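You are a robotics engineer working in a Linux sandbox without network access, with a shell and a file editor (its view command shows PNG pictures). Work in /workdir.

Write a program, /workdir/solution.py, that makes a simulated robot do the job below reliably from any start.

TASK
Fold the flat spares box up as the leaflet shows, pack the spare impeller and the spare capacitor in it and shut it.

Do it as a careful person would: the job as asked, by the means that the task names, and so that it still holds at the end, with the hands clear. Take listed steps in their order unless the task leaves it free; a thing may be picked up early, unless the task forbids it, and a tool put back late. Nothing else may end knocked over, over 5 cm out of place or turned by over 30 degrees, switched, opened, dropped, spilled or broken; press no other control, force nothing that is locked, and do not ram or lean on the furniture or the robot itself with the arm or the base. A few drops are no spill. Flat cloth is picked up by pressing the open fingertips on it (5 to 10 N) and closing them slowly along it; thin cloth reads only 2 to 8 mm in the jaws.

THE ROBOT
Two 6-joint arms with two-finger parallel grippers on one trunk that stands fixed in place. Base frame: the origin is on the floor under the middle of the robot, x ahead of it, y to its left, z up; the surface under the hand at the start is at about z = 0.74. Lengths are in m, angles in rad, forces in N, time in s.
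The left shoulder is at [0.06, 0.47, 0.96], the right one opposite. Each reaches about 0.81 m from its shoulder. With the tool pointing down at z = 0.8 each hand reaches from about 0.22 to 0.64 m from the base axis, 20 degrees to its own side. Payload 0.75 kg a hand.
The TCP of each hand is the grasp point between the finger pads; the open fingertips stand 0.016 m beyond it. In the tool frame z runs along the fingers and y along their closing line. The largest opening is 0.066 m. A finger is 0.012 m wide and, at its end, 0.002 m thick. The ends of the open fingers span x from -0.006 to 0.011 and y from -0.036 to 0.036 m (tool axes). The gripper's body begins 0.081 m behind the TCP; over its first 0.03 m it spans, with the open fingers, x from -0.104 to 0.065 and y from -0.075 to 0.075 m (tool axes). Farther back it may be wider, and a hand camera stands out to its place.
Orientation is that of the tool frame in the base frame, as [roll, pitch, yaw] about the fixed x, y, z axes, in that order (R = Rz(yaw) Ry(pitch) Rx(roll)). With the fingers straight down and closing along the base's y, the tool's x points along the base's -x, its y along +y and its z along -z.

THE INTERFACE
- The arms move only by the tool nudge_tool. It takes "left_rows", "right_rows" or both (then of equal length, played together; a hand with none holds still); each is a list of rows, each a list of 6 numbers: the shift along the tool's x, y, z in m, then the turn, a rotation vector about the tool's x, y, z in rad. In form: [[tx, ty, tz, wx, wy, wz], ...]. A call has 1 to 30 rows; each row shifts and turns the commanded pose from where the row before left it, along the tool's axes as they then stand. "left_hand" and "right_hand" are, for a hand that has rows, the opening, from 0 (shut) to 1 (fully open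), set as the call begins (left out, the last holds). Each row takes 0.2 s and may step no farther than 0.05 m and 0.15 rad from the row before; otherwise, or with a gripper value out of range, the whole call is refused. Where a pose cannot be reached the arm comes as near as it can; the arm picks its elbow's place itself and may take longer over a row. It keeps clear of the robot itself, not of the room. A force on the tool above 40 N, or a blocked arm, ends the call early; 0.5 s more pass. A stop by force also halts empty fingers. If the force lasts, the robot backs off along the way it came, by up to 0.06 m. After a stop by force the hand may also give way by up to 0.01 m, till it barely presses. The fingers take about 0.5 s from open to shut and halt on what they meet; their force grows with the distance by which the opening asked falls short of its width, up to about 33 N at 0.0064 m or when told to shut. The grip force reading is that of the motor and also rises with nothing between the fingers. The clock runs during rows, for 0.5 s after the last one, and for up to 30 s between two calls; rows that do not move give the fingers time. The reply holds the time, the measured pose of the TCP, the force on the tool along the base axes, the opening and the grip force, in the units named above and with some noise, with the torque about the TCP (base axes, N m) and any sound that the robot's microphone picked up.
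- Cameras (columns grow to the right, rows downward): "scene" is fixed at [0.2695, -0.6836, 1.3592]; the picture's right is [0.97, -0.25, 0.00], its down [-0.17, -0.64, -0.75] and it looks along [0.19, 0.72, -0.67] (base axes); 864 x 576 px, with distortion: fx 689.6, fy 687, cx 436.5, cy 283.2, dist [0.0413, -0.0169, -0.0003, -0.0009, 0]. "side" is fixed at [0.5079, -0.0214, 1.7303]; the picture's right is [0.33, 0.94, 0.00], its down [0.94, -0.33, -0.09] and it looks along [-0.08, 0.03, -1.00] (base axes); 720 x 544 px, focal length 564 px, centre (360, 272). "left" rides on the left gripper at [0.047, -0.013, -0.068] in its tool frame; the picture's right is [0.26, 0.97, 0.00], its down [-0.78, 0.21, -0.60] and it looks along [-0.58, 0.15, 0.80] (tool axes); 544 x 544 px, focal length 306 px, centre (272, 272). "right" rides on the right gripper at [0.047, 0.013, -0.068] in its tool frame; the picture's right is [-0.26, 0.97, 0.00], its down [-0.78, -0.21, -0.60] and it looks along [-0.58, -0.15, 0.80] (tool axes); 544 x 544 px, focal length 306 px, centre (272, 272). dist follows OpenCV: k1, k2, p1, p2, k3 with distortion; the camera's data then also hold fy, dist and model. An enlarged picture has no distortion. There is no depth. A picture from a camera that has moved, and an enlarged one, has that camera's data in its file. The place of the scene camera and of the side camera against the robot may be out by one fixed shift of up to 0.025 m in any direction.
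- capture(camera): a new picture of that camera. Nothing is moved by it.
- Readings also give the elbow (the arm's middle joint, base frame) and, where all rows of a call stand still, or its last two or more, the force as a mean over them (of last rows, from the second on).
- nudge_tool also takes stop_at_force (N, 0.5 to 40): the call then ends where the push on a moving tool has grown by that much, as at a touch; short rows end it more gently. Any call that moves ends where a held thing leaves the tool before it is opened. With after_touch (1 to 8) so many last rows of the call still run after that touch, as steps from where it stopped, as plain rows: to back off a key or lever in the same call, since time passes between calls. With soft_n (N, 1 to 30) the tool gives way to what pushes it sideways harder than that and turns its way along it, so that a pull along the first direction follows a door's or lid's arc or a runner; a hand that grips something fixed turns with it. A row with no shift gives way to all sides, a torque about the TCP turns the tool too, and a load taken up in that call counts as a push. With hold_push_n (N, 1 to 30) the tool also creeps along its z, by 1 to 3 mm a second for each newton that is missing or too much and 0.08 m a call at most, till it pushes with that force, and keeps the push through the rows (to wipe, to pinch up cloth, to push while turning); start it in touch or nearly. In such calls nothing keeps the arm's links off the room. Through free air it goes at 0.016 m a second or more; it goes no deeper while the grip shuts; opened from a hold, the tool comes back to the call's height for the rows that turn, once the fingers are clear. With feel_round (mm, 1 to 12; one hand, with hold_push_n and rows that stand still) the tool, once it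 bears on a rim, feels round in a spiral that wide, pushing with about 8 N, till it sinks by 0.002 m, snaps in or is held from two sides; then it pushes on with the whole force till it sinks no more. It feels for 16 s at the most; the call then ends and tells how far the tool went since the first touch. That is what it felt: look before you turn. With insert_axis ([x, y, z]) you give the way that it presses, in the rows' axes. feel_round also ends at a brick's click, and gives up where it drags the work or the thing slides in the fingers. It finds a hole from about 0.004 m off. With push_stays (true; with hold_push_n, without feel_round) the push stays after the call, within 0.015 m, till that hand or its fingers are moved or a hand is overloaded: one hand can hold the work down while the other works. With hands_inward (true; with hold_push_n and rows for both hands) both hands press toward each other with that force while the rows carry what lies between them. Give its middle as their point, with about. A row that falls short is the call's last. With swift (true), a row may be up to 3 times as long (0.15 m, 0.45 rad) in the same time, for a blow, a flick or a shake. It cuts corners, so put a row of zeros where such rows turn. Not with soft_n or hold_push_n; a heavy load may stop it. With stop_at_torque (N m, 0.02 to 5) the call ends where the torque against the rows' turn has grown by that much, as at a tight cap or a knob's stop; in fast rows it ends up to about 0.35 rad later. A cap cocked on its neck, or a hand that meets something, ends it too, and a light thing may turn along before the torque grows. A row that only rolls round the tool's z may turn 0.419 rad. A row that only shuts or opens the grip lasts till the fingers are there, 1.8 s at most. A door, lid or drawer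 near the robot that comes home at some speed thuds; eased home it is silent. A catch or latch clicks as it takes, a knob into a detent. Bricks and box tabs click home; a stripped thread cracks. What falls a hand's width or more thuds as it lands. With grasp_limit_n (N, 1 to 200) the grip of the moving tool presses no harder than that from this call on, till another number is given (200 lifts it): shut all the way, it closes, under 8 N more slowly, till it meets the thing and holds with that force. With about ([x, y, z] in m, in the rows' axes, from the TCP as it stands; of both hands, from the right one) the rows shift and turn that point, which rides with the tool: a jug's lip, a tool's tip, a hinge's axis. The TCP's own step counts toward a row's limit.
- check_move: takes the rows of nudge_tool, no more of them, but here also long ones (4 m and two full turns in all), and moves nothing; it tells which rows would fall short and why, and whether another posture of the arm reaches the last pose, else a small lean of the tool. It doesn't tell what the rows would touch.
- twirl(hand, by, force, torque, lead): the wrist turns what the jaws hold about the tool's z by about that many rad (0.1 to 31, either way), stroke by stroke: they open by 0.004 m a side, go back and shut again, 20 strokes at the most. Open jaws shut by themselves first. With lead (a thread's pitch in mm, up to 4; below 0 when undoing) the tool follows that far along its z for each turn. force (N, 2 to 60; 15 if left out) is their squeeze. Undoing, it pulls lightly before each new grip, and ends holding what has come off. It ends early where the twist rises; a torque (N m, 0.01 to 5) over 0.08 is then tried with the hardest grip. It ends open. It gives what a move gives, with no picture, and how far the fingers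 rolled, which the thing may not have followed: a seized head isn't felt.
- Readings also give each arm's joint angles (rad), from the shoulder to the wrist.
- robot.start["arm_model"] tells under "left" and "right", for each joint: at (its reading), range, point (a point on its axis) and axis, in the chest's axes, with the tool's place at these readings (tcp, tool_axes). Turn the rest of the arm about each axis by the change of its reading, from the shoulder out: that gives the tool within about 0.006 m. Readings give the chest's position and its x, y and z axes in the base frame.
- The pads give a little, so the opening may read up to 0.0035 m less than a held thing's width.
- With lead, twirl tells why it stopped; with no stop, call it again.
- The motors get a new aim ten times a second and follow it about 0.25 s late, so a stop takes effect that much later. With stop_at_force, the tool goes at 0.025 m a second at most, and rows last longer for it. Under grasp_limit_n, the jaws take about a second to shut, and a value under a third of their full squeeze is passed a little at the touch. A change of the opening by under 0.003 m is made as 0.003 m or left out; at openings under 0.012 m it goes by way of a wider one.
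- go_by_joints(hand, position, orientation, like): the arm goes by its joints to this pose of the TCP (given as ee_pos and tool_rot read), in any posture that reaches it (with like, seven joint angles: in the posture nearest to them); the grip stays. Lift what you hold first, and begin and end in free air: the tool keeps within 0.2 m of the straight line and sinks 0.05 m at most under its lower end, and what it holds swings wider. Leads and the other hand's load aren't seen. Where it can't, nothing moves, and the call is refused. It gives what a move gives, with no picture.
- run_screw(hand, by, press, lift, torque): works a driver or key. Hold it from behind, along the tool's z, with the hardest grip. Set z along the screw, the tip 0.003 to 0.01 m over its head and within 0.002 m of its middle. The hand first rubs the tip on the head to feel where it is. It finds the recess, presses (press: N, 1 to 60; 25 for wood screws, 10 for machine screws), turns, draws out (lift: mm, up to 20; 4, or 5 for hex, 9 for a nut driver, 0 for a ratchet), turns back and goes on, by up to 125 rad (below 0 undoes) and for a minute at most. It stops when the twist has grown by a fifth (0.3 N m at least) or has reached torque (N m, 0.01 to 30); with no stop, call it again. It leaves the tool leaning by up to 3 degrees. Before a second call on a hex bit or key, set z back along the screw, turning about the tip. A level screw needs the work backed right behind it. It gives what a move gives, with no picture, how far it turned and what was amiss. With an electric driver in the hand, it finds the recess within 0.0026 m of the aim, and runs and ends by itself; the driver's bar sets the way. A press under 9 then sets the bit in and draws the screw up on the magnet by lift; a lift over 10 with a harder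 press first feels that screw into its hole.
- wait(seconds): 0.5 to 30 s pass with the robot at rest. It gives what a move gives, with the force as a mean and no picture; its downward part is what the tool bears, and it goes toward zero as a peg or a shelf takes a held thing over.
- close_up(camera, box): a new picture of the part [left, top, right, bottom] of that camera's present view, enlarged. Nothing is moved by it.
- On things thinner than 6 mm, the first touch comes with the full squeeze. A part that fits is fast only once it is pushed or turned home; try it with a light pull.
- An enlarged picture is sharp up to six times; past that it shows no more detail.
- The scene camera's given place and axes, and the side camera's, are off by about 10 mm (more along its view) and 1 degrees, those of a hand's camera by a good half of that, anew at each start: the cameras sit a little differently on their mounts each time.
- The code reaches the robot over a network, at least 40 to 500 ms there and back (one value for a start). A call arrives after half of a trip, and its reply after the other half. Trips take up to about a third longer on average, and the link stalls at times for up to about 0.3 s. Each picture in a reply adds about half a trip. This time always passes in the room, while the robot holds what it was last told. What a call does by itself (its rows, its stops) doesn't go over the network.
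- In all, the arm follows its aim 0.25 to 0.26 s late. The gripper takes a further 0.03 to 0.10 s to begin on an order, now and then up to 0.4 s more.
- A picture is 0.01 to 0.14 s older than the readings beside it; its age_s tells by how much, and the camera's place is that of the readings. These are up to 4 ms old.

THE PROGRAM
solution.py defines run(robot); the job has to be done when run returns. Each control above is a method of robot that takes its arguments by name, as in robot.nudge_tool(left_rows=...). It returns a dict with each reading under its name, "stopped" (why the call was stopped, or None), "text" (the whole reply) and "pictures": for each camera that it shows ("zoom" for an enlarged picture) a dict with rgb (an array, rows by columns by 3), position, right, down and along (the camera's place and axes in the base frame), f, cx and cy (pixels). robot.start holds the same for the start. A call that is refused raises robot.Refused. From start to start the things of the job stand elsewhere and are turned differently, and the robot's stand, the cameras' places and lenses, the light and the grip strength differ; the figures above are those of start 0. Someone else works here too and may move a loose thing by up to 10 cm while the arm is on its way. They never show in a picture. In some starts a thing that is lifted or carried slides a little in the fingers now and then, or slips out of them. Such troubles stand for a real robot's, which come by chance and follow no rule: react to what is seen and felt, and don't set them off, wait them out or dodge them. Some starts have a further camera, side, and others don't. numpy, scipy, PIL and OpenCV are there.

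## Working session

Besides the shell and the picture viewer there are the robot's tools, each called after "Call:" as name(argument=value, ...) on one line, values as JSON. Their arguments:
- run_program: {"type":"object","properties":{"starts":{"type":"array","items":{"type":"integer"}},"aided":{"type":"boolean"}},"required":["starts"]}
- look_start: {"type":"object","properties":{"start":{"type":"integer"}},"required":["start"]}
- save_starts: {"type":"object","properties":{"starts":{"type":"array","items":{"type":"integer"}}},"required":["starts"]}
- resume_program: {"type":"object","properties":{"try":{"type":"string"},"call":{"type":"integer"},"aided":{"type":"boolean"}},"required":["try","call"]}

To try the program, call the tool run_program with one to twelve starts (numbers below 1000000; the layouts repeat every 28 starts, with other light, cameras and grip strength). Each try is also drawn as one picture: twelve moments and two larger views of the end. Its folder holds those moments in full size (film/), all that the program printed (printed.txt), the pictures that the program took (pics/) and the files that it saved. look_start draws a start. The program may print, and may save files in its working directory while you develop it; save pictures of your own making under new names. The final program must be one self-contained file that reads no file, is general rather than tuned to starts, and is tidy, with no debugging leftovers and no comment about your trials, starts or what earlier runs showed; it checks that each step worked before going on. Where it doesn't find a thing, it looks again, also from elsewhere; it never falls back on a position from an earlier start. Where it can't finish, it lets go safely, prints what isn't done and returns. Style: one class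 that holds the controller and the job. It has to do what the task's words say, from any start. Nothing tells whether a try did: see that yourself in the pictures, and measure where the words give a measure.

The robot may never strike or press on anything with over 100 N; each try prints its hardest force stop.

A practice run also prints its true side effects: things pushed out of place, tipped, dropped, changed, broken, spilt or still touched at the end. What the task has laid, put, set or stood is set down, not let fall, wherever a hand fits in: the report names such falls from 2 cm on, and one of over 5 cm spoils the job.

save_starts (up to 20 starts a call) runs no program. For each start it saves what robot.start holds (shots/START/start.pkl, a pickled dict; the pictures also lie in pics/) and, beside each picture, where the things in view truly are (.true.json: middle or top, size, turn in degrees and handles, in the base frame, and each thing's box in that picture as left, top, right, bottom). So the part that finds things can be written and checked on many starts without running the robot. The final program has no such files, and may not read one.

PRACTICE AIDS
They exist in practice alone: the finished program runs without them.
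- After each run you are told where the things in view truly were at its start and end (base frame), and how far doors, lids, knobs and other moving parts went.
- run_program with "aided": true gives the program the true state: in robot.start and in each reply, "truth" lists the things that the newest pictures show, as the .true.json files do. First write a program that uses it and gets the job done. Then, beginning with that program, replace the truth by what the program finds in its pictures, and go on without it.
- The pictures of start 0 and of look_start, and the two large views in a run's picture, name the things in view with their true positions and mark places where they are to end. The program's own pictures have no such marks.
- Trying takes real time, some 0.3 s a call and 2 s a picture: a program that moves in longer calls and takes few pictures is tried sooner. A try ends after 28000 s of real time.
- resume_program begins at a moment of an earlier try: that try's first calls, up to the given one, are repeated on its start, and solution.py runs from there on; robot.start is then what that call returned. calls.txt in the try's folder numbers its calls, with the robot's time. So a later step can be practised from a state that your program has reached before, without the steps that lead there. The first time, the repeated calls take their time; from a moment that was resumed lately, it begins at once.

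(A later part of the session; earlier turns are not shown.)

```bash
cd /workdir; sed -n 50,135p runs/087_start31/log.txt | cut -c1-220
```

```text
let_go:2 l 210,402,3 e-2,2,-3 F0,0,3 g40.0/0 | 
let_go:3 l 211,402,90 e0,1,0 F-1,-1,-5 g40.0/0 | 
DONE make_room 179 cpu 1
MARK make_room 79
  see approach:4 84 ok 152/161 121/121 185/187 222/230 moved 0,0 err 5,-2 0.2  | 
place_blank:11 l -2,201,13 e-2,1,-1 F-1,-1,3 g0.0/16 | 
place_blank:11 r -2,-101,13 e-2,-1,-1 F1,0,3 g0.0/16 | 
place_blank:12 l -2,201,4 e-2,1,1 F-5,7,18 g0.0/16 |  @381,-2,741 12 0 rel -4,4
place_blank:12 r -4,-102,3 e-4,-2,0 F-7,-6,18 g0.0/16 | 
place_blank:14 l 47,189,4 e-2,0,1 F-14,7,17 g0.0/17 |  @392,-9,742 4 0 rel 5,-5
place_blank:14 r -12,-109,3 e1,-5,0 F12,3,7 g0.0/15 | 
place_blank:16 l 50,191,72 e1,2,-1 F0,0,-7 g0.0/16 |  @391,-8,742 3 0 rel 5,-4
place_blank:16 r -13,-106,73 e0,-1,0 F0,-1,-5 g0.0/16 | 
  see place_blank:19 92 ok 54/77 40/40 244/246 219/222 moved 1,-1 err 5,-3 0.1  |  @391,-8,742 3 0 rel -5,4
  see approach:4 97 ok 77/105 41/41 229/237 258/262 moved -1,0 err 4,-4 0.1  |  @391,-8,742 3 0 rel -4,4
grip_ear_ed:9 l 150,102,18 e1,2,-2 F3,-4,3 g42.1/0 | 
grip_ear_ed:10 l 149,102,1 e1,2,1 F-10,9,11 g40.7/0 | 
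grip_ear_ed:12 l 139,102,1 e1,2,1 F15,-10,-5 g42.1/0 |  @389,-9,741 4 0 rel -6,3
grip_ear_ed:14 l 136,102,2 e-1,2,1 F12,-7,3 g41.9/0 |  @387,-9,742 4 0 rel -8,3
grip_ear_ed:17 l 136,101,1 e-1,1,0 F-14,9,14 g40.5/21 |  @386,-10,742 4 0 rel -9,2
STOP stopped in row 13 (left hand): the held thing left the tool; the commanded pose is now the measured one
start_side:9 l 91,103,1 e-1,2,-3 F0,0,3 g0.0/15 | side+=13 @396,-10,742 5 0 rel 1,2
start_side:14 l 85,102,72 e-2,0,-2 F6,-8,-7 g51.5/0 |  @394,-11,742 6 0 rel -1,1
  see start_side:16 110 ok 81/98 39/39 222/225 224/247 moved 3,-2 err 4,-3 0.9 side+=12(13) |  @394,-11,742 6 0 rel -4,3
  see approach:4 115 ok 151/160 119/119 214/219 224/228 moved 1,0 err 5,-2 0.9  | 
place_blank:11 l 1,201,14 e1,1,0 F0,0,3 g0.0/16 | 
place_blank:11 r -2,-100,11 e-2,0,-3 F0,0,3 g0.0/16 | 
place_blank:12 l 1,203,4 e1,3,1 F-6,8,22 g0.0/16 |  @394,-11,741 6 0 rel -4,3
place_blank:12 r -2,-101,3 e-2,-1,0 F-2,-3,20 g0.0/16 | 
place_blank:14 l 11,203,4 e-1,0,1 F-15,4,20 g0.0/16 |  @394,-11,742 3 0 rel -4,3
place_blank:14 r -15,-98,3 e1,-2,0 F12,1,6 g0.0/16 | 
place_blank:16 l 13,204,73 e1,1,0 F-1,1,-7 g0.0/17 |  @394,-10,742 2 0 rel -4,4
place_blank:16 r -15,-94,74 e0,2,1 F0,-1,-4 g0.0/17 | 
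  see place_blank:19 123 ok 75/88 37/37 245/247 217/221 moved 6,-3 err 4,-3 -0.0  |  @394,-10,742 2 0 rel -4,3
  see approach:4 128 ok 75/103 39/39 230/235 253/260 moved -1,-1 err 4,-4 -0.0  |  @394,-10,742 2 0 rel -3,4
grip_ear_ed:9 l 149,102,18 e1,2,-2 F4,-2,3 g41.4/0 | 
grip_ear_ed:10 l 149,102,1 e1,2,1 F-10,8,9 g40.3/0 | 
grip_ear_ed:12 l 139,101,1 e2,1,0 F16,-11,-5 g41.4/0 |  @393,-10,742 2 0 rel -4,4
grip_ear_ed:14 l 137,100,5 e0,0,3 F10,-5,4 g41.9/1 | rear+=4 side+=15 @390,-11,742 3 0 rel -7,3
rise:3 l 136,99,73 e-1,-1,1 F0,1,-5 g52.0/0 | rear+=1 @386,-11,742 3 0 rel -11,3
  see grip_ear_ed:22 137 ok 81/83 39/39 210/216 241/246 moved -8,-1 err 4,-4 0.3  |  @386,-11,742 3 0 rel -4,4
  see approach:4 142 ok 77/107 39/39 215/219 252/260 moved 0,0 err 4,-4 0.3  | 
grip_ear_ed:9 l 148,101,18 e0,1,-2 F3,-2,3 g41.9/0 | 
grip_ear_ed:10 l 148,102,1 e0,2,1 F-8,7,9 g40.7/0 | 
grip_ear_ed:12 l 139,100,1 e2,0,1 F15,-10,-4 g42.1/0 | 
grip_ear_ed:14 l 137,101,4 e0,1,3 F11,-6,3 g42.3/1 | rear+=6 @383,-12,742 3 0 rel -7,3
rise:3 l 137,98,72 e0,-2,1 F0,1,-5 g52.2/0 | rear+=0 @379,-12,742 4 0 rel -11,4
  see grip_ear_ed:22 151 ok 81/83 38/38 191/193 242/246 moved -7,-1 err 4,-4 0.3  |  @379,-12,742 4 0 rel -4,4
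  see approach:4 156 ok 73/107 38/38 189/193 251/257 moved 0,0 err 4,-4 0.3  | 
grip_ear_ed:9 l 148,101,18 e0,1,-2 F3,-3,2 g41.4/0 | 
grip_ear_ed:10 l 149,101,1 e1,1,1 F-4,4,10 g40.0/0 | 
grip_ear_ed:12 l 139,100,2 e1,0,1 F15,-10,-4 g41.4/0 |  @379,-13,742 4 0 rel -4,3
grip_ear_ed:14 l 137,100,5 e0,0,3 F10,-6,4 g41.6/1 | rear+=5 @376,-13,742 4 0 rel -7,3
rise:3 l 136,100,71 e0,0,0 F0,2,-5 g51.7/0 | rear+=0 @375,-13,742 5 0 rel -8,3
  see grip_ear_ed:22 165 ok 86/87 39/39 180/183 238/244 moved -5,-1 err 3,-4 0.8  |  @375,-13,742 5 0 rel -3,4
  see approach:4 170 ok 146/155 119/119 248/252 224/230 moved 1,1 err 4,-3 0.8  |  @375,-13,742 5 0 rel -4,3
place_blank:11 l -1,200,15 e-1,0,1 F1,-1,4 g0.0/14 | 
place_blank:11 r -2,-100,14 e-2,0,0 F2,2,3 g0.0/16 | 
place_blank:12 l -1,201,4 e-1,1,1 F-3,5,17 g0.0/15 |  @375,-13,741 5 0 rel -4,3
place_blank:12 r -3,-101,3 e-3,-1,0 F-5,-4,17 g0.0/16 | 
place_blank:14 l 26,204,4 e-2,0,1 F-14,5,18 g0.0/14 |  @389,-8,742 2 0 rel 11,7
place_blank:14 r 7,-95,3 e0,-1,0 F-8,-9,15 g0.0/17 | 
place_blank:16 l 29,205,73 e1,0,0 F-2,0,-6 g0.0/14 | 
place_blank:16 r 5,-94,73 e-1,1,0 F0,0,-4 g0.0/17 | 
  see place_blank:19 178 ok 67/81 35/35 249/253 218/223 moved 1,0 err 4,-2 0.4  |  @389,-8,742 2 0 rel -4,3
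  see approach:4 183 ok 75/104 36/36 242/249 252/257 moved 0,-1 err 4,-3 0.4  | 
grip_ear_ed:9 l 148,102,20 e0,2,0 F3,-3,2 g42.1/0 | 
grip_ear_ed:10 l 148,102,1 e0,2,1 F-13,10,9 g41.2/0 | 
grip_ear_ed:12 l 138,100,2 e0,0,1 F17,-10,-6 g42.1/0 |  @388,-8,742 2 0 rel -5,3
grip_ear_ed:14 l 136,100,5 e0,0,3 F11,-4,3 g42.3/1 | rear+=5 @385,-8,741 2 0 rel -8,3
rise:3 l 135,99,73 e0,-1,1 F-1,1,-5 g52.4/0 | rear+=0 @382,-9,742 3 0 rel -11,3
  see grip_ear_ed:22 192 ok 79/83 38/38 222/225 239/243 moved -7,-1 err 4,-4 0.7  |  @382,-9,742 3 0 rel -3,4
  see approach:4 197 ok 76/104 39/39 214/221 250/257 moved 0,0 err 4,-4 0.7  | 
grip_ear_ed:9 l 148,101,20 e0,1,0 F3,-2,4 g41.4/0 | 
grip_ear_ed:10 l 148,101,1 e0,1,1 F-16,13,10 g40.3/0 | 
grip_ear_ed:12 l 137,100,2 e0,0,1 F15,-9,-5 g41.4/1 |  @380,-10,741 3 0 rel -6,3
grip_ear_ed:14 l 136,100,5 e1,0,4 F10,-5,4 g41.9/1 | rear+=5 @378,-10,741 3 0 rel -8,3
rise:3 l 133,97,71 e-2,-3,0 F-1,1,-5 g51.7/0 | rear+=1 @374,-11,742 4 0 rel -12,2
  see grip_ear_ed:22 206 ok 83/85 38/38 189/193 241/246 moved -8,-2 err 4,-3 0.7  |  @374,-11,742 4 0 rel -3,4
  see approach:4 211 ok 145/153 116/116 250/255 225/230 moved 1,1 err 4,-3 0.7  |  @374,-11,742 4 0 rel -4,3
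place_blank:11 l -2,200,15 e-2,0,1 F2,-1,4 g0.0/16 | 
place_blank:11 r -1,-101,14 e-1,-1,0 F0,0,2 g0.0/16 | 
place_blank:12 l -4,202,4 e-4,2,1 F-7,8,20 g0.0/16 |  @374,-11,741 4 0 rel -4,3
place_blank:12 r -2,-102,3 e-2,-2,0 F-4,-8,21 g0.0/16 | 
place_blank:14 l 24,202,4 e-1,0,1 F-13,6,15 g0.0/16 |  @391,-8,742 2 0 rel 13,5
place_blank:14 r 11,-100,3 e3,-2,0 F-10,-8,17 g0.0/16 | 
```

```bash
cd /workdir/new; cat f0_geometry.py f1_motion.py
```

```text
"""Fold the flat spares box, pack the impeller and the capacitor in it and shut it.

Lengths are in mm, forces in N, joint angles in rad and all other angles in degrees.
The job is laid out in the box frame: its origin lies under the middle of the bottom,
y points to the lid, z up and x away from the robot.
"""
import re
from collections import namedtuple
from contextlib import suppress
from itertools import product

import cv2
import numpy as np
from scipy.spatial.transform import Rotation

HANDS = ('left', 'right')
X, Y, Z = np.eye(3)
MIRROR = np.diag([1., -1., 1.])
TABLE = 740.

# The right arm; the left one is its mirror image.
SHOULDER = np.array([60., -470., 960.])
UPPER_ARM, CRANK, FOREARM, HAND = np.hypot(300, 60), np.arctan2(60, 300), 300., 200.
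JOINT_STIFFNESS = np.array([200e3, 285e3, 400e3, 70e3, 300e3, 19e3])
JOINT_RANGE = np.array([[-1.5, -1., .66, -2.9, .3, -2.8], [1.5, 1.19, 2.45, 2.9, 2.1, 2.8]])
OPEN = 66.

# A fingertip in the tool frame: its end, its two corners along x and its thickness.
TIP_Z, TIP_X, TIP_THICKNESS = 16., (-1.5, 8.3), 2.3

# The rig's errors, and their spread: each arm's joint offsets, each camera's turn and shift.
RIG = {'left': slice(0, 12), 'right': slice(12, 24), 'scene': slice(24, 30), 'side': slice(30, 36)}
RIG_SPREAD = np.r_[np.tile(np.repeat([.02, .04, .005, .8], 3), 2), np.tile(np.repeat([.02, 15.], 3), 2)]

# Poses of the right hand, mirrored for the left, that show the rig's errors: place, heading, tilts about x and y.
SURVEY = (340, -140, 250, 90, 0, 15)
CALIBRATION = ((400, 20, 130, 330, 40, 20), (340, 0, 100, 60, -20, -30), (380, -180, 160, 90, 30, 30),
               (360, -180, 130, 180, -30, -20), (320, -180, 160, 120, 40, -10), (420, -40, 100, 210, 30, 20),
               (420, -120, 130, 270, 20, -20), (380, -20, 100, 300, -20, -30))
ASIDE = (330, -340, 230, 90, 0, 0)

# The blank. A panel is (parent, point on its crease, direction away from the crease, outline).
CARD = 2.9
SIDE_X, SIDE_EDGE, EAR_Y, EAR_EDGE, WING_X = 96.5, 144., 73.3, 142.3, 92.1
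FRONT_Y, TOP_Y, INNER_Y, INNER_EDGE = -76.7, -123.7, -130.4, -175.6
BACK_Y, LID_Y, FLAP_Y, FLAP_EDGE = 76.5, 123.4, 266.5, 305.
CENTRE_PANELS = {
    'base': (None, None, None, [(SIDE_X, FRONT_Y), (SIDE_X, BACK_Y)]),
    'front': ('base', (0, FRONT_Y), (0, -1), [(98, TOP_Y), (98, FRONT_Y)]),
    'top': ('front', (0, TOP_Y), (0, -1), [(94, INNER_Y), (94, TOP_Y)]),
    'inner': ('top', (0, INNER_Y), (0, -1), [(91.2, INNER_EDGE), (94, INNER_Y)]),
    'back': ('base', (0, BACK_Y), (0, 1), [(96.7, BACK_Y), (96.7, LID_Y)]),
    'lid': ('back', (0, LID_Y), (0, 1), [(92.8, LID_Y), (92.8, FLAP_Y)]),
    'flap': ('lid', (0, FLAP_Y), (0, 1), [(87.4, FLAP_Y), (76, FLAP_EDGE)])}
PAIRED_PANELS = {
    'side': ('base', (SIDE_X, 0), (1, 0), [(SIDE_X, -EAR_Y), (SIDE_EDGE, -EAR_Y), (SIDE_EDGE, EAR_Y), (SIDE_X, EAR_Y)]),
    'front ear': ('side', (0, -EAR_Y), (0, -1),
                  [(100.4, -133), (132.2, -133), (142.2, -113), (142.2, -EAR_Y), (100.4, -EAR_Y)]),
    'back ear': ('side', (0, EAR_Y), (0, 1),
                 [(100.4, EAR_Y), (142.2, EAR_Y), (142.2, 108.4), (132, 127.6), (100.4, 127.6)]),
    'wing': ('lid', (WING_X, 0), (1, 0),
             [(92.8, 128.6), (99.3, 130.3), (110.5, 140.1), (121.8, 154.9), (131.4, 172), (131.4, 243.7), (92.8, 259.5)]),
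    'tab': ('inner', None, None, [(38, -178.5), (69.5, -178.5), (70.6, INNER_EDGE), (37, INNER_EDGE)])}
NEAR, FAR = -1, 1
# The middle and the top of the double front wall, and the width of the lid's wings.
WALL_Y, WALL_TOP, WING = -73.4, 50., 39.3
# The crease angles to which the front wall and the lid spring back when they have not caught.
FRONT_SPRUNG = {'front': 52., 'top': 54., 'inner': 63.}
LID_SPRUNG = {'back': 51., 'lid': 48., 'flap': 58.}
# The place on the bench for the tray while both hands work on its lid.
LID_WORK = (388, -116)
# The opening of the jaws that straddle the crease between the lid and its flap.
STRADDLE = 44.

# A spare: the heights between which it fills its footprint, the limits of that area, its radius, the height
# of the fingertips that grip it, the least and the most that the jaws then read, and its place along the box's x.
Spare = namedtuple('Spare', 'heights areas radius depth widths slot')
SPARES = {'impeller': Spare((10., 14.), (3200, 7600), 52., 15., (30, 41), 25.),
          'capacitor': Spare((1., 17.), (380, 1500), 24., 6., (16, 44), 57.)}
# The area that is searched for them, its rim, where the floor and the robot's foot may show,
# and the places to look down from, on the right and mirrored.
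BENCH, BENCH_RIM = np.array([[200, -680], [840, 680]]), 55
LOOKOUTS = ((520, -330), (400, -450), (380, -60), (620, -220), (560, -520), (320, -260))

# Card against the bench, as a step in the logarithm of red over blue.
CARD_STEP = 0.36


def unit(vector):
    return np.asarray(vector, float) / np.linalg.norm(vector)


def spin(vector):
    """The rotation matrix of a rotation vector."""
    return Rotation.from_rotvec(vector).as_matrix()


def unspin(rotation):
    return Rotation.from_matrix(rotation).as_rotvec()


def turn(axis, degrees):
    return spin(np.asarray(axis, float) * np.radians(degrees))


def about_y(angle):
    return np.array([[np.cos(angle), 0, np.sin(angle)], [0, 1, 0], [-np.sin(angle), 0, np.cos(angle)]])


def about_z(angle):
    return np.array([[np.cos(angle), -np.sin(angle), 0], [np.sin(angle), np.cos(angle), 0], [0, 0, 1]])


def down(heading, lean=0.):
    """The tool pointing down, its closing line at this heading, its tips leaning toward its own x."""
    closing = about_z(np.radians(heading)) @ X
    return np.column_stack([np.cross(closing, -Z), closing, -Z]) @ about_y(np.radians(lean))


def forward(hand, q):
    """Place and rotation of the tool at these joint angles."""
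    forearm = about_z(q[0]) @ about_y(q[1] + q[2])
    rotation = forearm @ about_z(q[3]) @ about_y(q[4]) @ about_z(q[5])
    place = (SHOULDER + about_z(q[0]) @ about_y(q[1] + CRANK) @ Z * UPPER_ARM
             + forearm @ Z * FOREARM + rotation @ Z * HAND)
    return (MIRROR @ place, MIRROR @ rotation @ MIRROR) if hand == 'left' else (place, rotation)


def inverse(hand, place, rotation, near=None):
    """Joint angles for a tool pose: with the wrist bent down, or else nearest to the given ones."""
    if hand == 'left':
        place, rotation = MIRROR @ place, MIRROR @ rotation @ MIRROR
    wrist = place - rotation @ Z * HAND - SHOULDER
    reach = np.linalg.norm(wrist)
    if reach >= UPPER_ARM + FOREARM:
        raise RuntimeError(f'the {hand} hand cannot reach far enough')
    pan, slope = np.arctan2(wrist[1], wrist[0]), np.arctan2(np.hypot(*wrist[:2]), wrist[2])
    upper = slope - np.arccos((UPPER_ARM ** 2 + reach ** 2 - FOREARM ** 2) / (2 * UPPER_ARM * reach))
    lower = slope + np.arccos((FOREARM ** 2 + reach ** 2 - UPPER_ARM ** 2) / (2 * FOREARM * reach))
    rest = (about_z(pan) @ about_y(lower)).T @ rotation
    both = [np.array([pan, upper - CRANK, lower - upper + CRANK, np.arctan2(s * rest[1, 2], s * rest[0, 2]),
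                      s * np.arccos(np.clip(rest[2, 2], -1, 1)), np.arctan2(s * rest[2, 1], -s * rest[2, 0])])
            for s in (1, -1)]
    if near is None:
        return both[0]
    return min((q + 2 * np.pi * np.round((near - q) / (2 * np.pi)) for q in both), key=lambda q: np.abs(q - near).sum())


def list_panels():
    """All panels, parents first; those that come in pairs are named (kind, NEAR or FAR)."""
    panels = {name: (*crease, np.array(half + [(-x, y) for x, y in half[::-1]], float))
              for name, (*crease, half) in CENTRE_PANELS.items()}
    for side in (NEAR, FAR):
        for kind, (parent, point, away, outline) in PAIRED_PANELS.items():
            flip = np.array([side, 1.])
            panels[kind, side] = ((parent, side) if parent in PAIRED_PANELS else parent,
                                  point and flip * point, away and flip * away, flip * outline)
    return panels


PANELS = list_panels()


def fold(angles):
    """For each panel the rotation and shift that take it from the flat blank to these crease angles."""
    placed = {}
    for name, (parent, point, away, _) in PANELS.items():
        rotation, shift = placed[parent] if parent else (np.eye(3), np.zeros(3))
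        if angles.get(name):
            pivot, bend = np.r_[point, CARD / 2], turn([away[1], -away[0], 0], angles[name])
            rotation, shift = rotation @ bend, shift + rotation @ (pivot - bend @ pivot)
        placed[name] = rotation, shift
    return placed


def sample_edges():
    """Points every 5 mm along the panels' edges, in pairs for the two faces: panel, place, direction."""
    rows = []
    for index, (*_, outline) in enumerate(PANELS.values()):
        for a, b in zip(outline, np.roll(outline, -1, 0)):
            count = int(np.linalg.norm(b - a) / 5)
            rows += [(index, *(a + (b - a) * (k + .5) / count), z, *unit(b - a), 0)
                     for k in range(count) for z in (0, CARD)]
    rows = np.array(rows)
    return rows[:, 0].astype(int), rows[:, 1:4], rows[:, 4:]


EDGE_PANEL, EDGE_POINT, EDGE_DIRECTION = sample_edges()


def edges(angles):
    """The edge samples and their directions at these crease angles."""
    rotations, shifts = (np.array(part)[EDGE_PANEL] for part in zip(*fold(angles).values()))
    return np.einsum('nij,nj->ni', rotations, EDGE_POINT) + shifts, np.einsum('nij,nj->ni', rotations, EDGE_DIRECTION)


def slabs(angles):
    """The corners of each panel at these crease angles."""
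    return [np.array([(x, y, z) for z in (0, CARD) for x, y in PANELS[name][3]]) @ rotation.T + shift
            for name, (rotation, shift) in fold(angles).items()]


def finger_edges(gap):
    """Points on the outlines of the fingers in the tool frame, their directions and points further in."""
    points, directions = [], []
    for side in (1, -1):
        inner, outer = side * gap / 2, side * (gap / 2 + TIP_THICKNESS)
        for start, direction, steps in (((TIP_X[0], inner), (-.347, side * .093, -1), np.linspace(2, 35, 12)),
                                        ((TIP_X[1], outer), (.208, side * .416, -1), np.linspace(2, 35, 12)),
                                        ((TIP_X[1], inner), (-1, 0, 0), np.linspace(1.2, 8.6, 10))):
            points += [np.r_[start, TIP_Z] + step * np.array(direction) for step in steps]
            directions += [unit(direction)] * len(steps)
    points = np.array(points)
    inside = np.c_[0 * points[:, 0], np.sign(points[:, 1]) * (gap / 2 + 1.75 + (TIP_Z - points[:, 2]) / 4), points[:, 2] - 3]
    return points, np.array(directions), inside


def project(picture, points):
    """Pixels of points that are given in the frame of the picture's camera."""
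    depth = np.maximum(points[..., 2], 1.)
    a, b = points[..., 0] / depth, points[..., 1] / depth
    if picture.get('dist') is not None:
        k1, k2, p1, p2, k3 = picture['dist']
        r = np.minimum(a * a + b * b, 1.5)
        gain = 1 + k1 * r + k2 * r ** 2 + k3 * r ** 3
        a, b = a * gain + 2 * p1 * a * b + p2 * (r + 2 * a * a), b * gain + p1 * (r + 2 * b * b) + 2 * p2 * a * b
    return np.stack([picture['cx'] - .5 + picture['f'] * a, picture['cy'] - .5 + picture.get('fy', picture['f']) * b], -1)


def across(picture, points, directions):
    """Unit normals, in the picture, of edges through these points."""
    along = project(picture, points + .1 * directions) - project(picture, points)
    return np.c_[-along[:, 1], along[:, 0]] / (np.linalg.norm(along, axis=1, keepdims=True) + 1e-12)


def sample(image, pixels):
    """Values of a one-channel image between its pixels; 0 outside it."""
    flat = pixels.reshape(-1, 2).astype('f4')
    grid = np.vstack([flat, np.zeros((-len(flat) % 1024 + 1024, 2), 'f4')]).reshape(-1, 1024, 2)
    return cv2.remap(image, grid, None, cv2.INTER_LINEAR).ravel()[:len(flat)].reshape(pixels.shape[:-1])


def falling_edges(image, pixels, normals, width):
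    """Where the image falls most steeply along each normal, within so many pixels, and by how much."""
    steps = np.arange(-width - 1, width + 1.1, .5)
    values = sample(image, pixels[:, None] + steps[:, None] * normals[:, None])
    fall, steps = values[:, :-4] - values[:, 4:], steps[2:-2]
    best = np.argmax(fall * np.exp(-.3 * (steps / width) ** 2), 1)
    peak = fall[np.arange(len(best)), best]
    weight = np.clip(fall - .6 * peak[:, None], 0, None) * (np.abs(steps - steps[best, None]) < 2)
    return pixels + normals * ((weight * steps).sum(1) / (weight.sum(1) + 1e-9))[:, None], peak


def silhouette(picture, bodies):
    """A mask of convex bodies whose corners are given in the camera's frame."""
    mask, nearest = np.zeros(picture['rgb'].shape[:2], 'u1'), 15.
    for corners in bodies:
        ahead, behind = corners[corners[:, 2] >= nearest], corners[corners[:, 2] < nearest]
        if len(ahead):
            part = (ahead[:, None, 2:] - nearest) / (ahead[:, None, 2:] - behind[:, 2:])
            cut = (ahead[:, None] + (behind - ahead[:, None]) * part).reshape(-1, 3)
            pixels = np.clip(project(picture, np.vstack([ahead, cut])), -1e5, 1e5)
            cv2.fillConvexPoly(mask, cv2.convexHull(np.round(pixels * 16).astype('i4')), 1, shift=4)
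    return mask.astype('f4')


class BoxPacker:
    """Calibrates the arms on the blank, tracks the box in the cameras and does the job."""

    def __init__(self, robot):
        self.robot, self.reply = robot, robot.start
        self.cameras = [name for name in RIG if name in HANDS or name in robot.start['pictures']]
        self.rig, self.rig_weight = np.zeros(36), np.diag(RIG_SPREAD ** -2)
        # The box frame is left-handed when the lid lies on the right, so that one plan serves both ways.
        self.origin, self.axes, self.angles, self.table = np.array([420., -60., TABLE]), np.eye(3), {}, TABLE
        self.front, self.rear, self.handed = 'right', 'left', np.eye(3)
        self.tip = {hand: self.fingertip() for hand in HANDS}
        self.joints, self.command, self.trailing, self.force = {}, {}, {}, {}
        self.asked, self.last_seen, self.laid, self.sounds = {hand: OPEN for hand in HANDS}, {}, set(), ''

    # ------------------------------------------------------------------ moving

    def call(self, control, **arguments):
        reply = getattr(self.robot, control)(**arguments)
        if 'left_ee_pos' in reply:
            self.reply = reply
            self.sounds += ' '.join(re.findall(r'heard:(.*)', reply['text']))
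        return reply

    def gap(self, hand):
        return self.reply[hand + '_finger_gap'] * 1000

    def push(self, hand):
        """The force on the tool, in the box frame."""
        return self.axes.T @ self.reply[hand + '_force']

    def reading(self, hand):
        """The pose of the tool as the robot reads it."""
        return (np.array(self.reply[hand + '_ee_pos']) * 1000,
                Rotation.from_euler('xyz', self.reply[hand + '_tool_rot']).as_matrix())

    def read_joints(self, hand):
        return inverse(hand, *self.reading(hand), np.delete(self.reply[hand + '_joint angles'], 2))

    @staticmethod
    def fingertip(y=0., x=sum(TIP_X) / 2):
        """A point at the end of the fingers, in the tool frame."""
        return np.array([x, y, TIP_Z])

    def pose(self, hand, q):
        """The true place of the hand's working tip and the rotation of its tool, in the box frame."""
        place, rotation = forward(hand, q + self.rig[RIG[hand]][:6])
        rotation = self.axes.T @ rotation @ self.handed
        return self.axes.T @ (place - self.origin) + rotation @ self.tip[hand], rotation

    def aim(self, hand):
        return self.pose(hand, self.joints[hand])

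    def place(self, hand):
        """Where the working tip has got to."""
        return self.pose(hand, self.read_joints(hand))[0]

    def solve(self, hand, place, rotation, near=None):
        """The joint readings at which the working tip truly has this pose."""
        offsets = self.rig[RIG[hand]][:6]
        return inverse(hand, self.origin + self.axes @ (place - rotation @ self.tip[hand]),
                       self.axes @ rotation @ self.handed, None if near is None else near + offsets) - offsets

    def reaches(self, hand, place, rotation):
        """Whether the arm gets to this pose with its joints well inside their ranges."""
        try:
            q = self.solve(hand, place, rotation)
        except RuntimeError:
            return False
        return (JOINT_RANGE[0] < q).all() and (q < JOINT_RANGE[1]).all()

    def from_bench(self, place, rotation):
        """A pose in the robot's base frame, in the box frame."""
        return self.axes.T @ (place - self.origin), self.axes.T @ rotation @ self.handed

    def restart(self, hand):
        """Set the robot's command to where the arm stands, backing off first if that is too near the robot's body."""
        for _ in range(4):
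            q = self.read_joints(hand)
            place, rotation = forward(hand, q)
            try:
                self.call('go_by_joints', hand=hand, position=(place / 1000).tolist(), like=np.insert(q, 2, 0).tolist(),
                          orientation=Rotation.from_matrix(rotation).as_euler('xyz').tolist())
            except self.robot.Refused:
                self.call('nudge_tool', **{hand + '_rows': [[*(rotation.T @ (.008, 0, .012)), 0, 0, 0]]})
                continue
            self.joints[hand], self.command[hand] = q, (place, rotation)
            self.trailing[hand], self.force[hand] = np.zeros(6), np.zeros(3)
            return
        raise RuntimeError(f'the {hand} arm is stuck')

    def lead(self, hand, q, force):
        """The pose to command so that the soft arm comes to q and pushes with this force."""
        self.trailing[hand] = np.clip(self.trailing[hand] + (q - self.joints[hand]) / .002, -1, 1)
        self.joints[hand], self.force[hand] = q, force
        place, rotation = forward('right', q)
        outward = about_z(q[0]) @ X
        wrist = (place - rotation @ Z * HAND - SHOULDER) @ outward / 1000
        overhang = rotation @ Z @ outward * HAND / 1000
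        sag = np.array([0, 55 * wrist + 20 * overhang - 2.5, 5.3, -1.5, 1, 0]) / 1000
        friction = np.array([3, 4.5 + 35 * wrist, 9.3, 2.5, 6.2, 3.2]) / 1000
        levers = (np.array([forward(hand, q + step)[0] for step in np.eye(6) * 1e-5]) - forward(hand, q)[0]) / 1e-5
        return forward(hand, q + self.trailing[hand] * friction - sag + levers @ self.axes @ force / JOINT_STIFFNESS)

    def rows_along(self, paths):
        """The rows that take the hands along their paths, and for each row the step that it belongs to."""
        rows, owners = {hand: [] for hand in paths}, []
        for index, steps in enumerate(zip(*paths.values())):
            shifts = {}
            for hand, (q, force) in zip(paths, steps):
                (place, rotation), goal = self.command[hand], self.lead(hand, q, force)
                shifts[hand] = rotation.T @ (goal[0] - place) / 1000, unspin(rotation.T @ goal[1])
                self.command[hand] = goal
            parts = 1 + int(max(max(np.linalg.norm(v) / .049, np.linalg.norm(w) / .148) for v, w in shifts.values()))
            owners += [index] * parts
            for hand, (v, w) in shifts.items():
                rows[hand] += [(np.r_[spin(w * k / parts).T @ v, w] / parts).tolist() for k in range(parts)]
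        return rows, owners

    def follow(self, paths, gaps, **options):
        """Run equally long paths of (joint angles, force). Returns whether they ran to their end.

        Card that slides out from between open fingers stops the robot as a lost load would; the paths then go on.
        """
        rows, owners = self.rows_along(paths)
        self.asked.update(gaps)
        openings = {hand + '_hand': gap / OPEN for hand, gap in gaps.items()}
        for first in range(0, len(owners), 30):
            reply = self.call('nudge_tool', **{hand + '_rows': r[first:first + 30] for hand, r in rows.items()}, **openings, **options)
            if reply['stopped'] or 'out of reach' in reply['text']:
                for hand in HANDS:
                    self.restart(hand)
                lost = re.search(r'row (\d+) \((\w+) hand\): the held thing left', reply['stopped'] or '')
                if not lost or self.asked[lost[2]] == 0:
                    return False
                done = owners[min(first + int(lost[1]), len(owners) - 1)]
                return self.follow({hand: path[done:] for hand, path in paths.items()}, gaps, **options)
        return True

    def move(self, goals, gaps=None, step=25., stay=0, **options):
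        """Move working tips in straight lines through their goals, each (place, rotation, force).

        What is None or left out of a goal is kept. The force is what the tip exerts on top of holding its place.
        """
        count = max(map(len, goals.values()))
        now = {hand: (*self.aim(hand), self.force[hand]) for hand in goals}
        near, paths = dict(self.joints), {hand: [] for hand in goals}
        for k in range(count):
            ahead = {hand: [old if new is None else np.asarray(new, float)
                            for old, new in zip(now[hand], (*way[min(k, len(way) - 1)], None, None, None))]
                     for hand, way in goals.items()}
            turns = {hand: unspin(now[hand][1].T @ ahead[hand][1]) for hand in goals}
            parts = 1 + int(max(max(np.linalg.norm(ahead[hand][0] - now[hand][0]) / step,
                                    np.linalg.norm(turns[hand]) / .14) for hand in goals))
            for hand in goals:
                (place, rotation, force), (end, _, end_force) = now[hand], ahead[hand]
                for part in np.arange(1, parts + 1) / parts:
                    near[hand] = self.solve(hand, place + (end - place) * part, rotation @ spin(turns[hand] * part), near[hand])
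                    paths[hand].append((near[hand], force + (end_force - force) * part))
            now = ahead
        return self.follow({hand: path + path[-1:] * stay for hand, path in paths.items()}, gaps or {}, **options)

    def go(self, hand, *goals, gap=None, **options):
        """The same for one hand."""
        return self.move({hand: goals or [()]}, None if gap is None else {hand: gap}, **options)

    def swing(self, goals, gaps=None):
        """Go through free air by the joints, to a (place, rotation) for each hand."""
        self.swing_joints({hand: self.solve(hand, np.asarray(place, float), rotation)
                           for hand, (place, rotation) in goals.items()}, gaps)

    def swing_joints(self, ends, gaps=None):
        parts = 1 + int(max(np.max(np.abs(q - self.joints[hand]) / [.08, .08, .1, .14, .14, .14]) for hand, q in ends.items()))
        paths = {hand: [(step, np.zeros(3)) for step in np.linspace(self.joints[hand], q, parts + 1)[1:]]
                 for hand, q in ends.items()}
        if not self.follow(paths, gaps or {}):
            raise RuntimeError('an arm was stopped on its way')

    @staticmethod
    def posture(x, y, z, heading, about_x, about_y):
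        """Joint angles, the same for either arm, of a pose of the right hand over the bench."""
        return inverse('right', np.array([x, y, TABLE + z]), turn(X, about_x) @ turn(Y, about_y) @ down(heading))
```

```bash
cd /workdir/new; cat f2_sight.py f3_hands.py
```

```text
    # ------------------------------------------------------------------ seeing

    def camera(self, view):
        """The true place and axes (right, down, along) of the camera that took a view."""
        errors, (place, axes) = self.rig[RIG[view['camera']]], view['mount']
        place, axes = place + errors[-3:], spin(errors[-6:-3]) @ axes
        if view['camera'] in HANDS:
            tool, rotation = forward(view['camera'], view['joints'] + errors[:6])
            place, axes = tool + rotation @ place, rotation @ axes
        return place + view['slack'][3:], spin(view['slack'][:3]) @ axes

    def to_camera(self, view):
        """The rotation and shift from the box frame to the camera's."""
        place, axes = self.camera(view)
        return axes.T @ self.axes, axes.T @ (self.origin - place)

    def as_view(self, camera, picture):
        """A picture with its camera's given mount, on the tool or in the room."""
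        u, _, v = np.linalg.svd(np.column_stack([picture['right'], picture['down'], picture['along']]))
        view = dict(picture, camera=camera, slack=np.zeros(6), mount=(np.array(picture['position']) * 1000, u @ v))
        if camera in HANDS:
            place, rotation = self.reading(camera)
            view.update(joints=self.read_joints(camera), mount=(rotation.T @ (view['mount'][0] - place), rotation.T @ u @ v))
        return view

    def capture(self, camera):
        return self.as_view(camera, self.call('capture', camera=camera)['pictures'][camera])

    def view(self, camera, whole=False):
        """A new view of the box; a fixed camera zooms in on it."""
        if camera in HANDS or whole:
            return self.with_maps(self.capture(camera))
        first = self.as_view(camera, self.robot.start['pictures'][camera])
        rotation, shift = self.to_camera(first)
        pixels = project(first, np.vstack(slabs(self.angles)) @ rotation.T + shift)
        margin, size = 40 * first['f'] / shift[2], first['rgb'].shape[1::-1]
        window = np.r_[np.clip(pixels.min(0) - margin, 0, np.subtract(size, 40)), np.clip(pixels.max(0) + margin, 40, size)]
        picture = self.call('close_up', camera=camera, box=window.astype(int).tolist())['pictures']['zoom']
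        return self.with_maps(self.as_view(camera, picture))

    def with_maps(self, view):
        """Add a view's brightness and warmth, and masks of what is light enough to judge and of what cannot be the robot."""
        rgb = cv2.GaussianBlur(view['rgb'].astype('f4'), (0, 0), .8)
        view['light'], view['warmth'] = rgb.mean(2), np.log((rgb[..., 0] + 8) / (rgb[..., 2] + 8))
        inside = self.box_mask(view) > 0
        inside |= inside.sum() < 500
        card = view['warmth'] > np.percentile(view['warmth'][inside], 85) - CARD_STEP / 2
        for name, share in (('usable', .45), ('plain', .7)):
            lit = card | (view['light'] > share * np.percentile(view['light'][card & inside], 60))
            lit = cv2.morphologyEx(lit.astype('f4'), cv2.MORPH_CLOSE, np.ones((13, 13), 'u1'))
            view[name] = cv2.erode(lit, np.ones((5, 5), 'u1'), borderValue=0)
        return view

    def box_mask(self, view):
        rotation, shift = self.to_camera(view)
        return silhouette(view, [corners @ rotation.T + shift for corners in slabs(self.angles)])

    def outline(self, view):
        """The edge samples that should show against the bench: index, pixel, outward normal, pixels per mm."""
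        rotation, shift = self.to_camera(view)
        points, directions = edges(self.angles)
        points, directions = points @ rotation.T + shift, directions @ rotation.T
        mask, pixels, normals = self.box_mask(view), project(view, points), across(view, points, directions)
        contrast = sample(mask, pixels - 1.3 * normals) - sample(mask, pixels + 1.3 * normals)
        normals *= np.sign(contrast)[:, None]
        scale = view['f'] / np.maximum(points[:, 2], 25)
        seen = (np.abs(contrast) > .55) & (points[:, 2] > 25) & (sample(1 - mask, pixels + normals * 2) > .5)
        seen &= np.abs((directions * points).sum(1)) < .95 * np.linalg.norm(points, axis=1)
        for distance in (3, 6):
            seen &= sample(mask, pixels + normals * scale[:, None] * distance) < .5
        lower_is_outer = ((pixels[::2] - pixels[1::2]) * (normals[::2] + normals[1::2])).sum(1) > 0
        both = seen[::2] & seen[1::2]
        seen[::2] &= ~both | lower_is_outer
        seen[1::2] &= ~both | ~lower_is_outer
        index = np.flatnonzero(seen)
        return index, pixels[index], normals[index], scale[index]

    @staticmethod
    def contrast(view, inner, outer):
        """How well pairs of pixels look like card and bench, from -0.3 for no step to 0.7."""
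        step = np.clip((sample(view['warmth'], inner) - sample(view['warmth'], outer)) / CARD_STEP, 0, 1)
        return (step - .3) * sample(view['usable'], inner) * sample(view['usable'], outer)

    def search(self, views, reach, sweep, pitch):
        """Slide the box up to reach and turn it up to sweep, to where its outline fits the views best."""
        steps = np.arange(-(reach // pitch), reach // pitch + 1) * pitch
        shifts = np.stack(np.meshgrid(steps, steps, [0.]), -1).reshape(-1, 1, 3)
        yaws = np.linspace(-sweep, sweep, 2 * int(2.6 * sweep / pitch) + 1)
        middle, scores = edges(self.angles)[0].mean(0) * (X + Y), np.zeros((len(yaws), len(shifts)))
        for view in views:
            index, _, normals, _ = (part[::2 if pitch < 6 else 3] for part in self.outline(view))
            rotation, shift = self.to_camera(view)
            points = edges(self.angles)[0][index] - middle
            outward = np.c_[normals, 0 * index] @ rotation * max(.8 * pitch, 2.)
            places = ((middle + shifts) @ rotation.T + shift).astype('f4')
            for k, yaw in enumerate(yaws):
                inner, outer = (project(view, ((points + side * outward) @ (rotation @ turn(Z, yaw)).T).astype('f4') + places)
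                                for side in (-1, 1))
                scores[k] += self.contrast(view, inner, outer).sum(1)
        scores -= (shifts[:, 0] ** 2).sum(1) / reach ** 2 + (yaws[:, None] / sweep) ** 2
        k, j = np.unravel_index(scores.argmax(), scores.shape)
        self.origin = self.origin + self.axes @ (middle + shifts[j, 0] - turn(Z, yaws[k]) @ middle)
        self.axes = self.axes @ turn(Z, yaws[k])

    def search_angle(self, views, name, spread):
        """Set one crease to the angle, near the expected one, at which the outline fits best."""
        expected, scores = self.angles.get(name, 0.), {}
        for change in np.linspace(-2.5 * spread, 2.5 * spread, 2 * int(2.5 * spread / 3) + 1):
            self.angles[name] = expected + change
            scores[expected + change] = -(change / spread) ** 2
            for view in views:
                _, pixels, normals, scale = self.outline(view)
                step = normals * scale[:, None] * 1.5
                scores[expected + change] += self.contrast(view, pixels - step, pixels + step).sum()
        self.angles[name] = max(scores, key=scores.get)

    def match(self, view, width):
        """The outline's samples that have an edge of card near by: index, that edge's pixel, normal."""
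        index, pixels, normals, _ = self.outline(view)
        usable = sample(view['usable'], pixels[:, None] + np.linspace(-width - 1, width + 1, 7)[:, None] * normals[:, None])
        usable = usable.min(1, initial=1) > .5
        targets, fall = falling_edges(view['warmth'], pixels, normals, width)
        found = usable & (fall > .16 * CARD_STEP)
        view['tested'] = (found | usable & (sample(view['plain'], pixels) > .5)).sum()
        return index[found], targets[found], normals[found]

    def camera_motions(self, view):
        """How the view's camera turns and shifts with each error of the rig."""
        motions, (place, axes) = np.zeros((36, 6)), self.camera(view)
        for k in range(36)[RIG[view['camera']]]:
            self.rig[k] += 1e-5
            moved, turned = self.camera(view)
            self.rig[k] -= 1e-5
            motions[k] = np.r_[unspin(turned @ axes.T), moved - place] / 1e-5
        return motions

    def fit(self, views, spread, creases=None, slack=(.003, .7), widths=(10, 6, 4, 2.5), learn=False):
        """Fit the box's pose and the given creases, and with learn the rig too, to the edges in the views.

        spread holds the expected errors of tilt, yaw (rad), place and height; creases those of their angles;
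        slack those of each single view. Returns the standard errors of the pose and of the creases.
        """
        creases = creases or {}
        origin, axes, angles, rig = self.origin, self.axes, dict(self.angles), self.rig.copy()
        first_rig = 6 + len(creases)
        first_slack = first_rig + 36
        prior = np.diag(np.r_[np.repeat(spread, [2, 1, 2, 1]), list(creases.values()), np.full(36, 1e-9),
                              np.tile(np.repeat(slack, 3), len(views))] ** -2.)
        if learn:
            prior[first_rig:first_slack, first_rig:first_slack] = self.rig_weight
        change = np.r_[np.zeros(first_slack), np.ravel([view['slack'] for view in views])]
        for width in widths:
            matches = [self.match(view, width) for view in views]
            for _ in range(2):
                weight, pull = prior.copy(), prior @ change
                points = edges(self.angles)[0]
                bends = [(edges({**self.angles, name: self.angles.get(name, 0) + .01})[0] - points) / .01 for name in creases]
                for k, (view, (index, targets, normals)) in enumerate(zip(views, matches)):
                    place, camera_axes = self.camera(view)
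                    levers = points[index] @ self.axes.T
                    rays = levers + self.origin - place
                    misses = [((project(view, (rays + step) @ camera_axes) - targets) * normals).sum(1)
                              for step in (0, .01 * X, .01 * Y, .01 * Z)]
                    miss, slope = misses[0], (np.array(misses[1:]) - misses[0]).T / .01
                    rows = np.zeros((len(index), len(change)))
                    rows[:, :6] = np.c_[np.cross(levers, slope), slope]
                    for j, bend in enumerate(bends):
                        rows[:, 6 + j] = (bend[index] @ self.axes.T * slope).sum(1)
                    by_camera = -np.c_[np.cross(rays, slope), slope]
                    rows[:, first_slack + 6 * k:][:, :6] = by_camera
                    if learn:
                        rows[:, first_rig:first_slack] = by_camera @ self.camera_motions(view).T
                    trust = 1 / (1 + (4 * miss / width) ** 2) / (width / 2) ** 2
                    weight += rows.T @ (rows * trust[:, None])
                    pull += rows.T @ (trust * miss)
                    view['fitted'] = (np.abs(miss) < 1.5).sum()
                change -= np.linalg.solve(weight, pull)
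                self.axes, self.origin = spin(change[:3]) @ axes, origin + change[3:6]
                self.angles.update({name: angles.get(name, 0) + bend for name, bend in zip(creases, change[6:])})
                self.rig = rig + change[first_rig:first_slack]
                for view, own in zip(views, change[first_slack:].reshape(-1, 6)):
                    view['slack'] = own.copy()
        errors = np.linalg.inv(weight)
        if learn:
            self.rig_weight = np.linalg.inv(errors[first_rig:first_slack, first_rig:first_slack])
        return np.sqrt(np.diag(errors))[:first_rig]

    def fit_mount(self, view):
        """The turn and shift of a hand's camera on its mount, from how it sees the open fingers."""
        shade = -np.log(view['light'] + 25)
        points, directions, inside = finger_edges(self.gap(view['camera']))
        place, axes = view['mount']
        normals = across(view, (points - place) @ axes, directions @ axes)
        normals *= np.sign(((project(view, (points - place) @ axes) - project(view, (inside - place) @ axes)) * normals).sum(1))[:, None]

        def pixels(error):
            return project(view, (points - place - error[3:]) @ spin(error[:3]) @ axes)

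        steps = np.arange(-18., 18.1)
        shifts = np.stack(np.meshgrid(steps, steps, steps[::2]), -1).reshape(-1, 1, 3) @ axes.T
        tried, soft = project(view, (points - place - shifts) @ axes), cv2.GaussianBlur(shade, (0, 0), 1.3)
        shown = sample(np.ones_like(shade), tried + 6) * sample(np.ones_like(shade), tried - 6)
        scores = (np.clip(sample(soft, tried - 3 * normals) - sample(soft, tried + 3 * normals), -.2, .5) * shown).sum(1)
        error, prior = np.r_[0, 0, 0, shifts[scores.argmax(), 0]], np.diag(np.repeat([.006, 6.], 3) ** -2.)
        for width in (10, 6, 4, 3):
            targets, fall = falling_edges(shade, pixels(error), normals, width)
            found = (fall > .12) & (sample(np.ones_like(shade), targets + width + 2) * sample(np.ones_like(shade), targets - width - 2) > .9)
            for _ in range(3):
                misses = [((pixels(error + step) - targets) * normals).sum(1)[found] for step in (np.zeros(6), *np.eye(6) * 1e-5)]
                rows, trust = (np.array(misses[1:]) - misses[0]).T / 1e-5, 1 / (1 + (4 * misses[0] / width) ** 2)
                error = error - np.linalg.solve(rows.T @ (rows * trust[:, None]) + prior, rows.T @ (trust * misses[0]) + prior @ error)
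        return error

    def calibrate(self, views, reach):
        """Learn the rig's errors from views of the flat blank, after lining each view up by itself."""
        origin, axes = self.origin, self.axes
        for view in views:
            place, camera_axes = self.camera(view)
            self.search([view], reach, reach / 5, 3.)
            back = axes @ self.axes.T
            view['slack'] = np.r_[unspin(back), origin + back @ (place - self.origin) - place]
            self.origin, self.axes = origin, axes
            self.fit([view], (1e-6,) * 4, slack=(.05, 20.), widths=(14, 10, 7, 5, 3))
        good = [view for view in views if view['fitted'] > max(35, .7 * view['tested'])]
        if any(sum(view['camera'] == hand for view in good) < 3 for hand in HANDS):
            return False
        self.fit(good, (1e-4, .2, 50., 2.), widths=(4, 4, 3, 2.5), learn=True)
        return self.fits(good) and max(np.linalg.norm(view['slack'][3:]) for view in good) < 3

    @staticmethod
    def fits(views):
        return sum(view['fitted'] for view in views) > max(50, .7 * sum(view['tested'] for view in views))

    def survey(self):
        """Views from all cameras, with the hands high over the bench."""
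        self.swing_joints({hand: self.posture(*SURVEY) for hand in HANDS}, {hand: OPEN for hand in HANDS})
        return [self.view(camera, whole=True) for camera in self.cameras]

    def tour(self):
        """Views from the calibration poses of both hands, which also show how their cameras are mounted."""
        views = []
        for hand, other in (HANDS, HANDS[::-1]):
            self.swing_joints({hand: self.posture(*SURVEY), other: self.posture(*ASIDE)})
            for pose in CALIBRATION:
                self.swing_joints({hand: self.posture(*pose)})
                views.append(self.view(hand))
            self.rig[RIG[hand]][6:] = np.median([self.fit_mount(view) for view in views[-5:]], 0)
            self.swing_joints({hand: self.posture(*ASIDE)})
        self.swing_joints({hand: self.posture(*ASIDE) for hand in HANDS})
        return views + [self.view(camera) for camera in self.cameras if camera not in HANDS]

    def calibrate_either_way(self, views):
        """The blank's outline is much the same end for end, so try it as it was found and then turned round."""
        rig, origin, axes = self.rig, self.origin, self.axes
        for angle in (0, 180):
            self.rig, self.rig_weight, self.origin, self.axes = rig.copy(), np.diag(RIG_SPREAD ** -2), origin, axes
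            self.expect((Y - turn(Z, angle) @ Y) * (INNER_EDGE + FLAP_EDGE) / 2, angle)
            for view in views:
                view['slack'] = np.zeros(6)
            self.search(views, 54., 15., 9.)
            if self.calibrate(views, 42.):
                return True
        return False

    def find_blank(self):
        """Find the flat blank, learn the rig's errors on it and see which hand stands at which end."""
        for hand in HANDS:
            self.restart(hand)
        for attempt in range(4):
            self.rig, self.origin, self.axes = np.zeros(36), np.array([420., -60., TABLE]), np.eye(3)
            views = self.survey()
            self.search(views[2 * (attempt % 2):], 220., 180., 12.)
            if self.calibrate_either_way(views[:2] + self.tour()):
                break
        else:
            raise RuntimeError('the flat blank was not found')
        self.table = self.origin[2]
        if self.axes[1, 1] < 0:
            self.axes = self.axes @ np.diag([-1., 1., 1.])
            self.front, self.rear, self.handed = 'left', 'right', MIRROR

    def track(self, views, creases, reach):
        """Update the box's pose and the named creases from views, or leave all as it was if they do not fit."""
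        before = self.origin, self.axes, dict(self.angles)
        if reach > 30:
            self.search(views, reach, 30., 10.)
        self.search(views, 16., 5., 2.5)
        for name, spread in creases.items():
            if spread > 4:
                self.search_angle(views, name, spread)
        errors = self.fit(views, (.005, .03, 5., 1.), {name: min(spread, 5.) for name, spread in creases.items()})
        if not self.fits(views) or errors[2] > .008 or errors[3:5].max() > 1.3:
            self.origin, self.axes, self.angles = before
            return False
        self.origin[2] = self.table
        self.axes = spin(np.cross(self.axes[:, 2], Z)) @ self.axes
        return True

    def track_either(self, views, creases, otherwise, reach):
        """Track the box as it is expected and, if other crease angles are given, as those; keep the better fit."""
        start, fits = (self.origin, self.axes, self.angles), []
        for angles in ({}, otherwise) if otherwise else ({},):
            self.origin, self.axes, self.angles = *start[:2], {**start[2], **angles}
            for view in views:
                view['slack'] = np.zeros(6)
            if self.track(views, {**creases, **dict.fromkeys(angles, 9.)}, reach):
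                fits.append((sum(3 * view['fitted'] - 2 * view['tested'] for view in views), (self.origin, self.axes, self.angles)))
        self.origin, self.axes, self.angles = max(fits, key=lambda fit: fit[0])[1] if fits else start
        return bool(fits)

    def is_busy(self, hand):
        """Whether a hand presses on something or grips it."""
        return np.linalg.norm(self.force[hand]) > 1 or (self.asked[hand] == 0 and self.gap(hand) > .8)

    def step_back_and_look(self):
        """Views from high over the bench; the hands then come back to where they were."""
        joints, gaps = dict(self.joints), dict(self.asked)
        self.move({hand: [(self.aim(hand)[0] * (X + Y) + Z * max(130, self.aim(hand)[0][2]),)] for hand in HANDS})
        raised, views = dict(self.joints), self.survey()
        self.swing_joints(raised, gaps)
        self.swing_joints(joints)
        return views

    def locate(self, creases=None, otherwise=None):
        """Look for the box where it is expected, then farther off, then, if the hands are free to leave, from above.

        creases names the angles to be measured, each with its expected error; otherwise gives the angles
        at which they stand if the last step failed.
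        """
        creases = {**{name: 2. for name, angle in self.angles.items() if angle}, **(creases or {})}
        for whole, reach in ((False, 0), (True, 120.)):
            if self.track_either([self.view(camera, whole) for camera in self.cameras], creases, otherwise, reach):
                return
        if any(map(self.is_busy, HANDS)):
            return
        views = self.step_back_and_look()
        for reach, doubt in ((0, 1), (120., 1), (120., 4)):
            if self.track_either(views, {name: min(doubt * spread, 30) for name, spread in creases.items()}, otherwise, reach):
                return
        raise RuntimeError('the box is not where or as it should be')

    # ------------------------------------------------------------------ small skills

    def approach(self, goals, gaps=None, creases=None):
        """Bring hands to poses over the box, and aim again after a fresh look."""
        for _ in range(4):
            self.swing(goals, gaps)
            self.locate(creases)
            if all(np.linalg.norm(self.aim(hand)[0] - place) < 15 for hand, (place, _) in goals.items()):
                return
        raise RuntimeError('the box would not keep its place')

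    def park(self, hand):
        self.swing({hand: ((-60, 300, 170), down(0, -10)) if hand == self.rear else ((-60, -230, 170), down(180, -10))})

    def rise(self, hand, height=80., gap=None):
        """Take the force off a hand and lift it straight up."""
        place = self.aim(hand)[0]
        self.go(hand, (place + 4 * Z, None, (0, 0, 0)), (place + height * Z,), gap=gap)

    def press(self, hand, force):
        """Trim the downward push of a hand that rests on the box."""
        for _ in range(3):
            missing = force - (self.push(hand)[2] - 4)
            if abs(missing) < 3:
                return
            self.go(hand, (None, None, self.force[hand] - Z * np.clip(missing, -8, 9)))

    def hold_down(self, hand, spot, rotation, force, gap=OPEN, height=CARD, look=True):
        """Pin the box to the bench with both open fingertips."""
        self.tip[hand] = self.fingertip(x=TIP_X[int(rotation[2, 0] < 0)])
        (self.approach if look else self.swing)({hand: ((*spot, max(85, height + 45)), rotation)}, {hand: gap})
        self.go(hand, ((*spot, height + 9), rotation))
        self.go(hand, ((*spot, height), rotation, -7 * Z), step=3)
        self.press(hand, force)

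    def way_to(self, x, y, yaw=0.):
        """The shift and turn, in the box frame, that bring the box to this place and yaw on the bench."""
        square = self.axes.T @ self.handed @ turn(Z, yaw)
        return (self.axes.T @ (self.handed @ [x, y, self.table] - self.origin),
                np.degrees(np.arctan2(square[1, 0], square[0, 0])))

    def expect(self, shift, angle):
        """Note that the box has been moved by this much."""
        self.origin, self.axes = self.origin + self.axes @ shift, self.axes @ turn(Z, angle)

    def carry(self, hand, *goal):
        """Slide the box that the hand holds to a place on the bench."""
        (shift, angle), (place, rotation) = self.way_to(*goal), self.aim(hand)
        if self.go(hand, *[(shift * k + turn(Z, angle * k) @ place, turn(Z, angle * k) @ rotation)
                           for k in np.linspace(0, 1, 5 + int(abs(angle) / 8))[1:]], step=12):
            self.expect(shift, angle)

    def tries(self, name, angle, count):
        """Count the tries at a crease until it is seen to stand beyond this angle."""
        for attempt in range(count):
            if self.angles.get(name, 0.) <= angle:
                yield attempt
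        if self.angles.get(name, 0.) <= angle:
            raise RuntimeError(f'the {name if isinstance(name, str) else name[0]} panel would not stay folded')

    def holds_card(self, hand):
        return .8 < self.gap(hand) < 4.5
```

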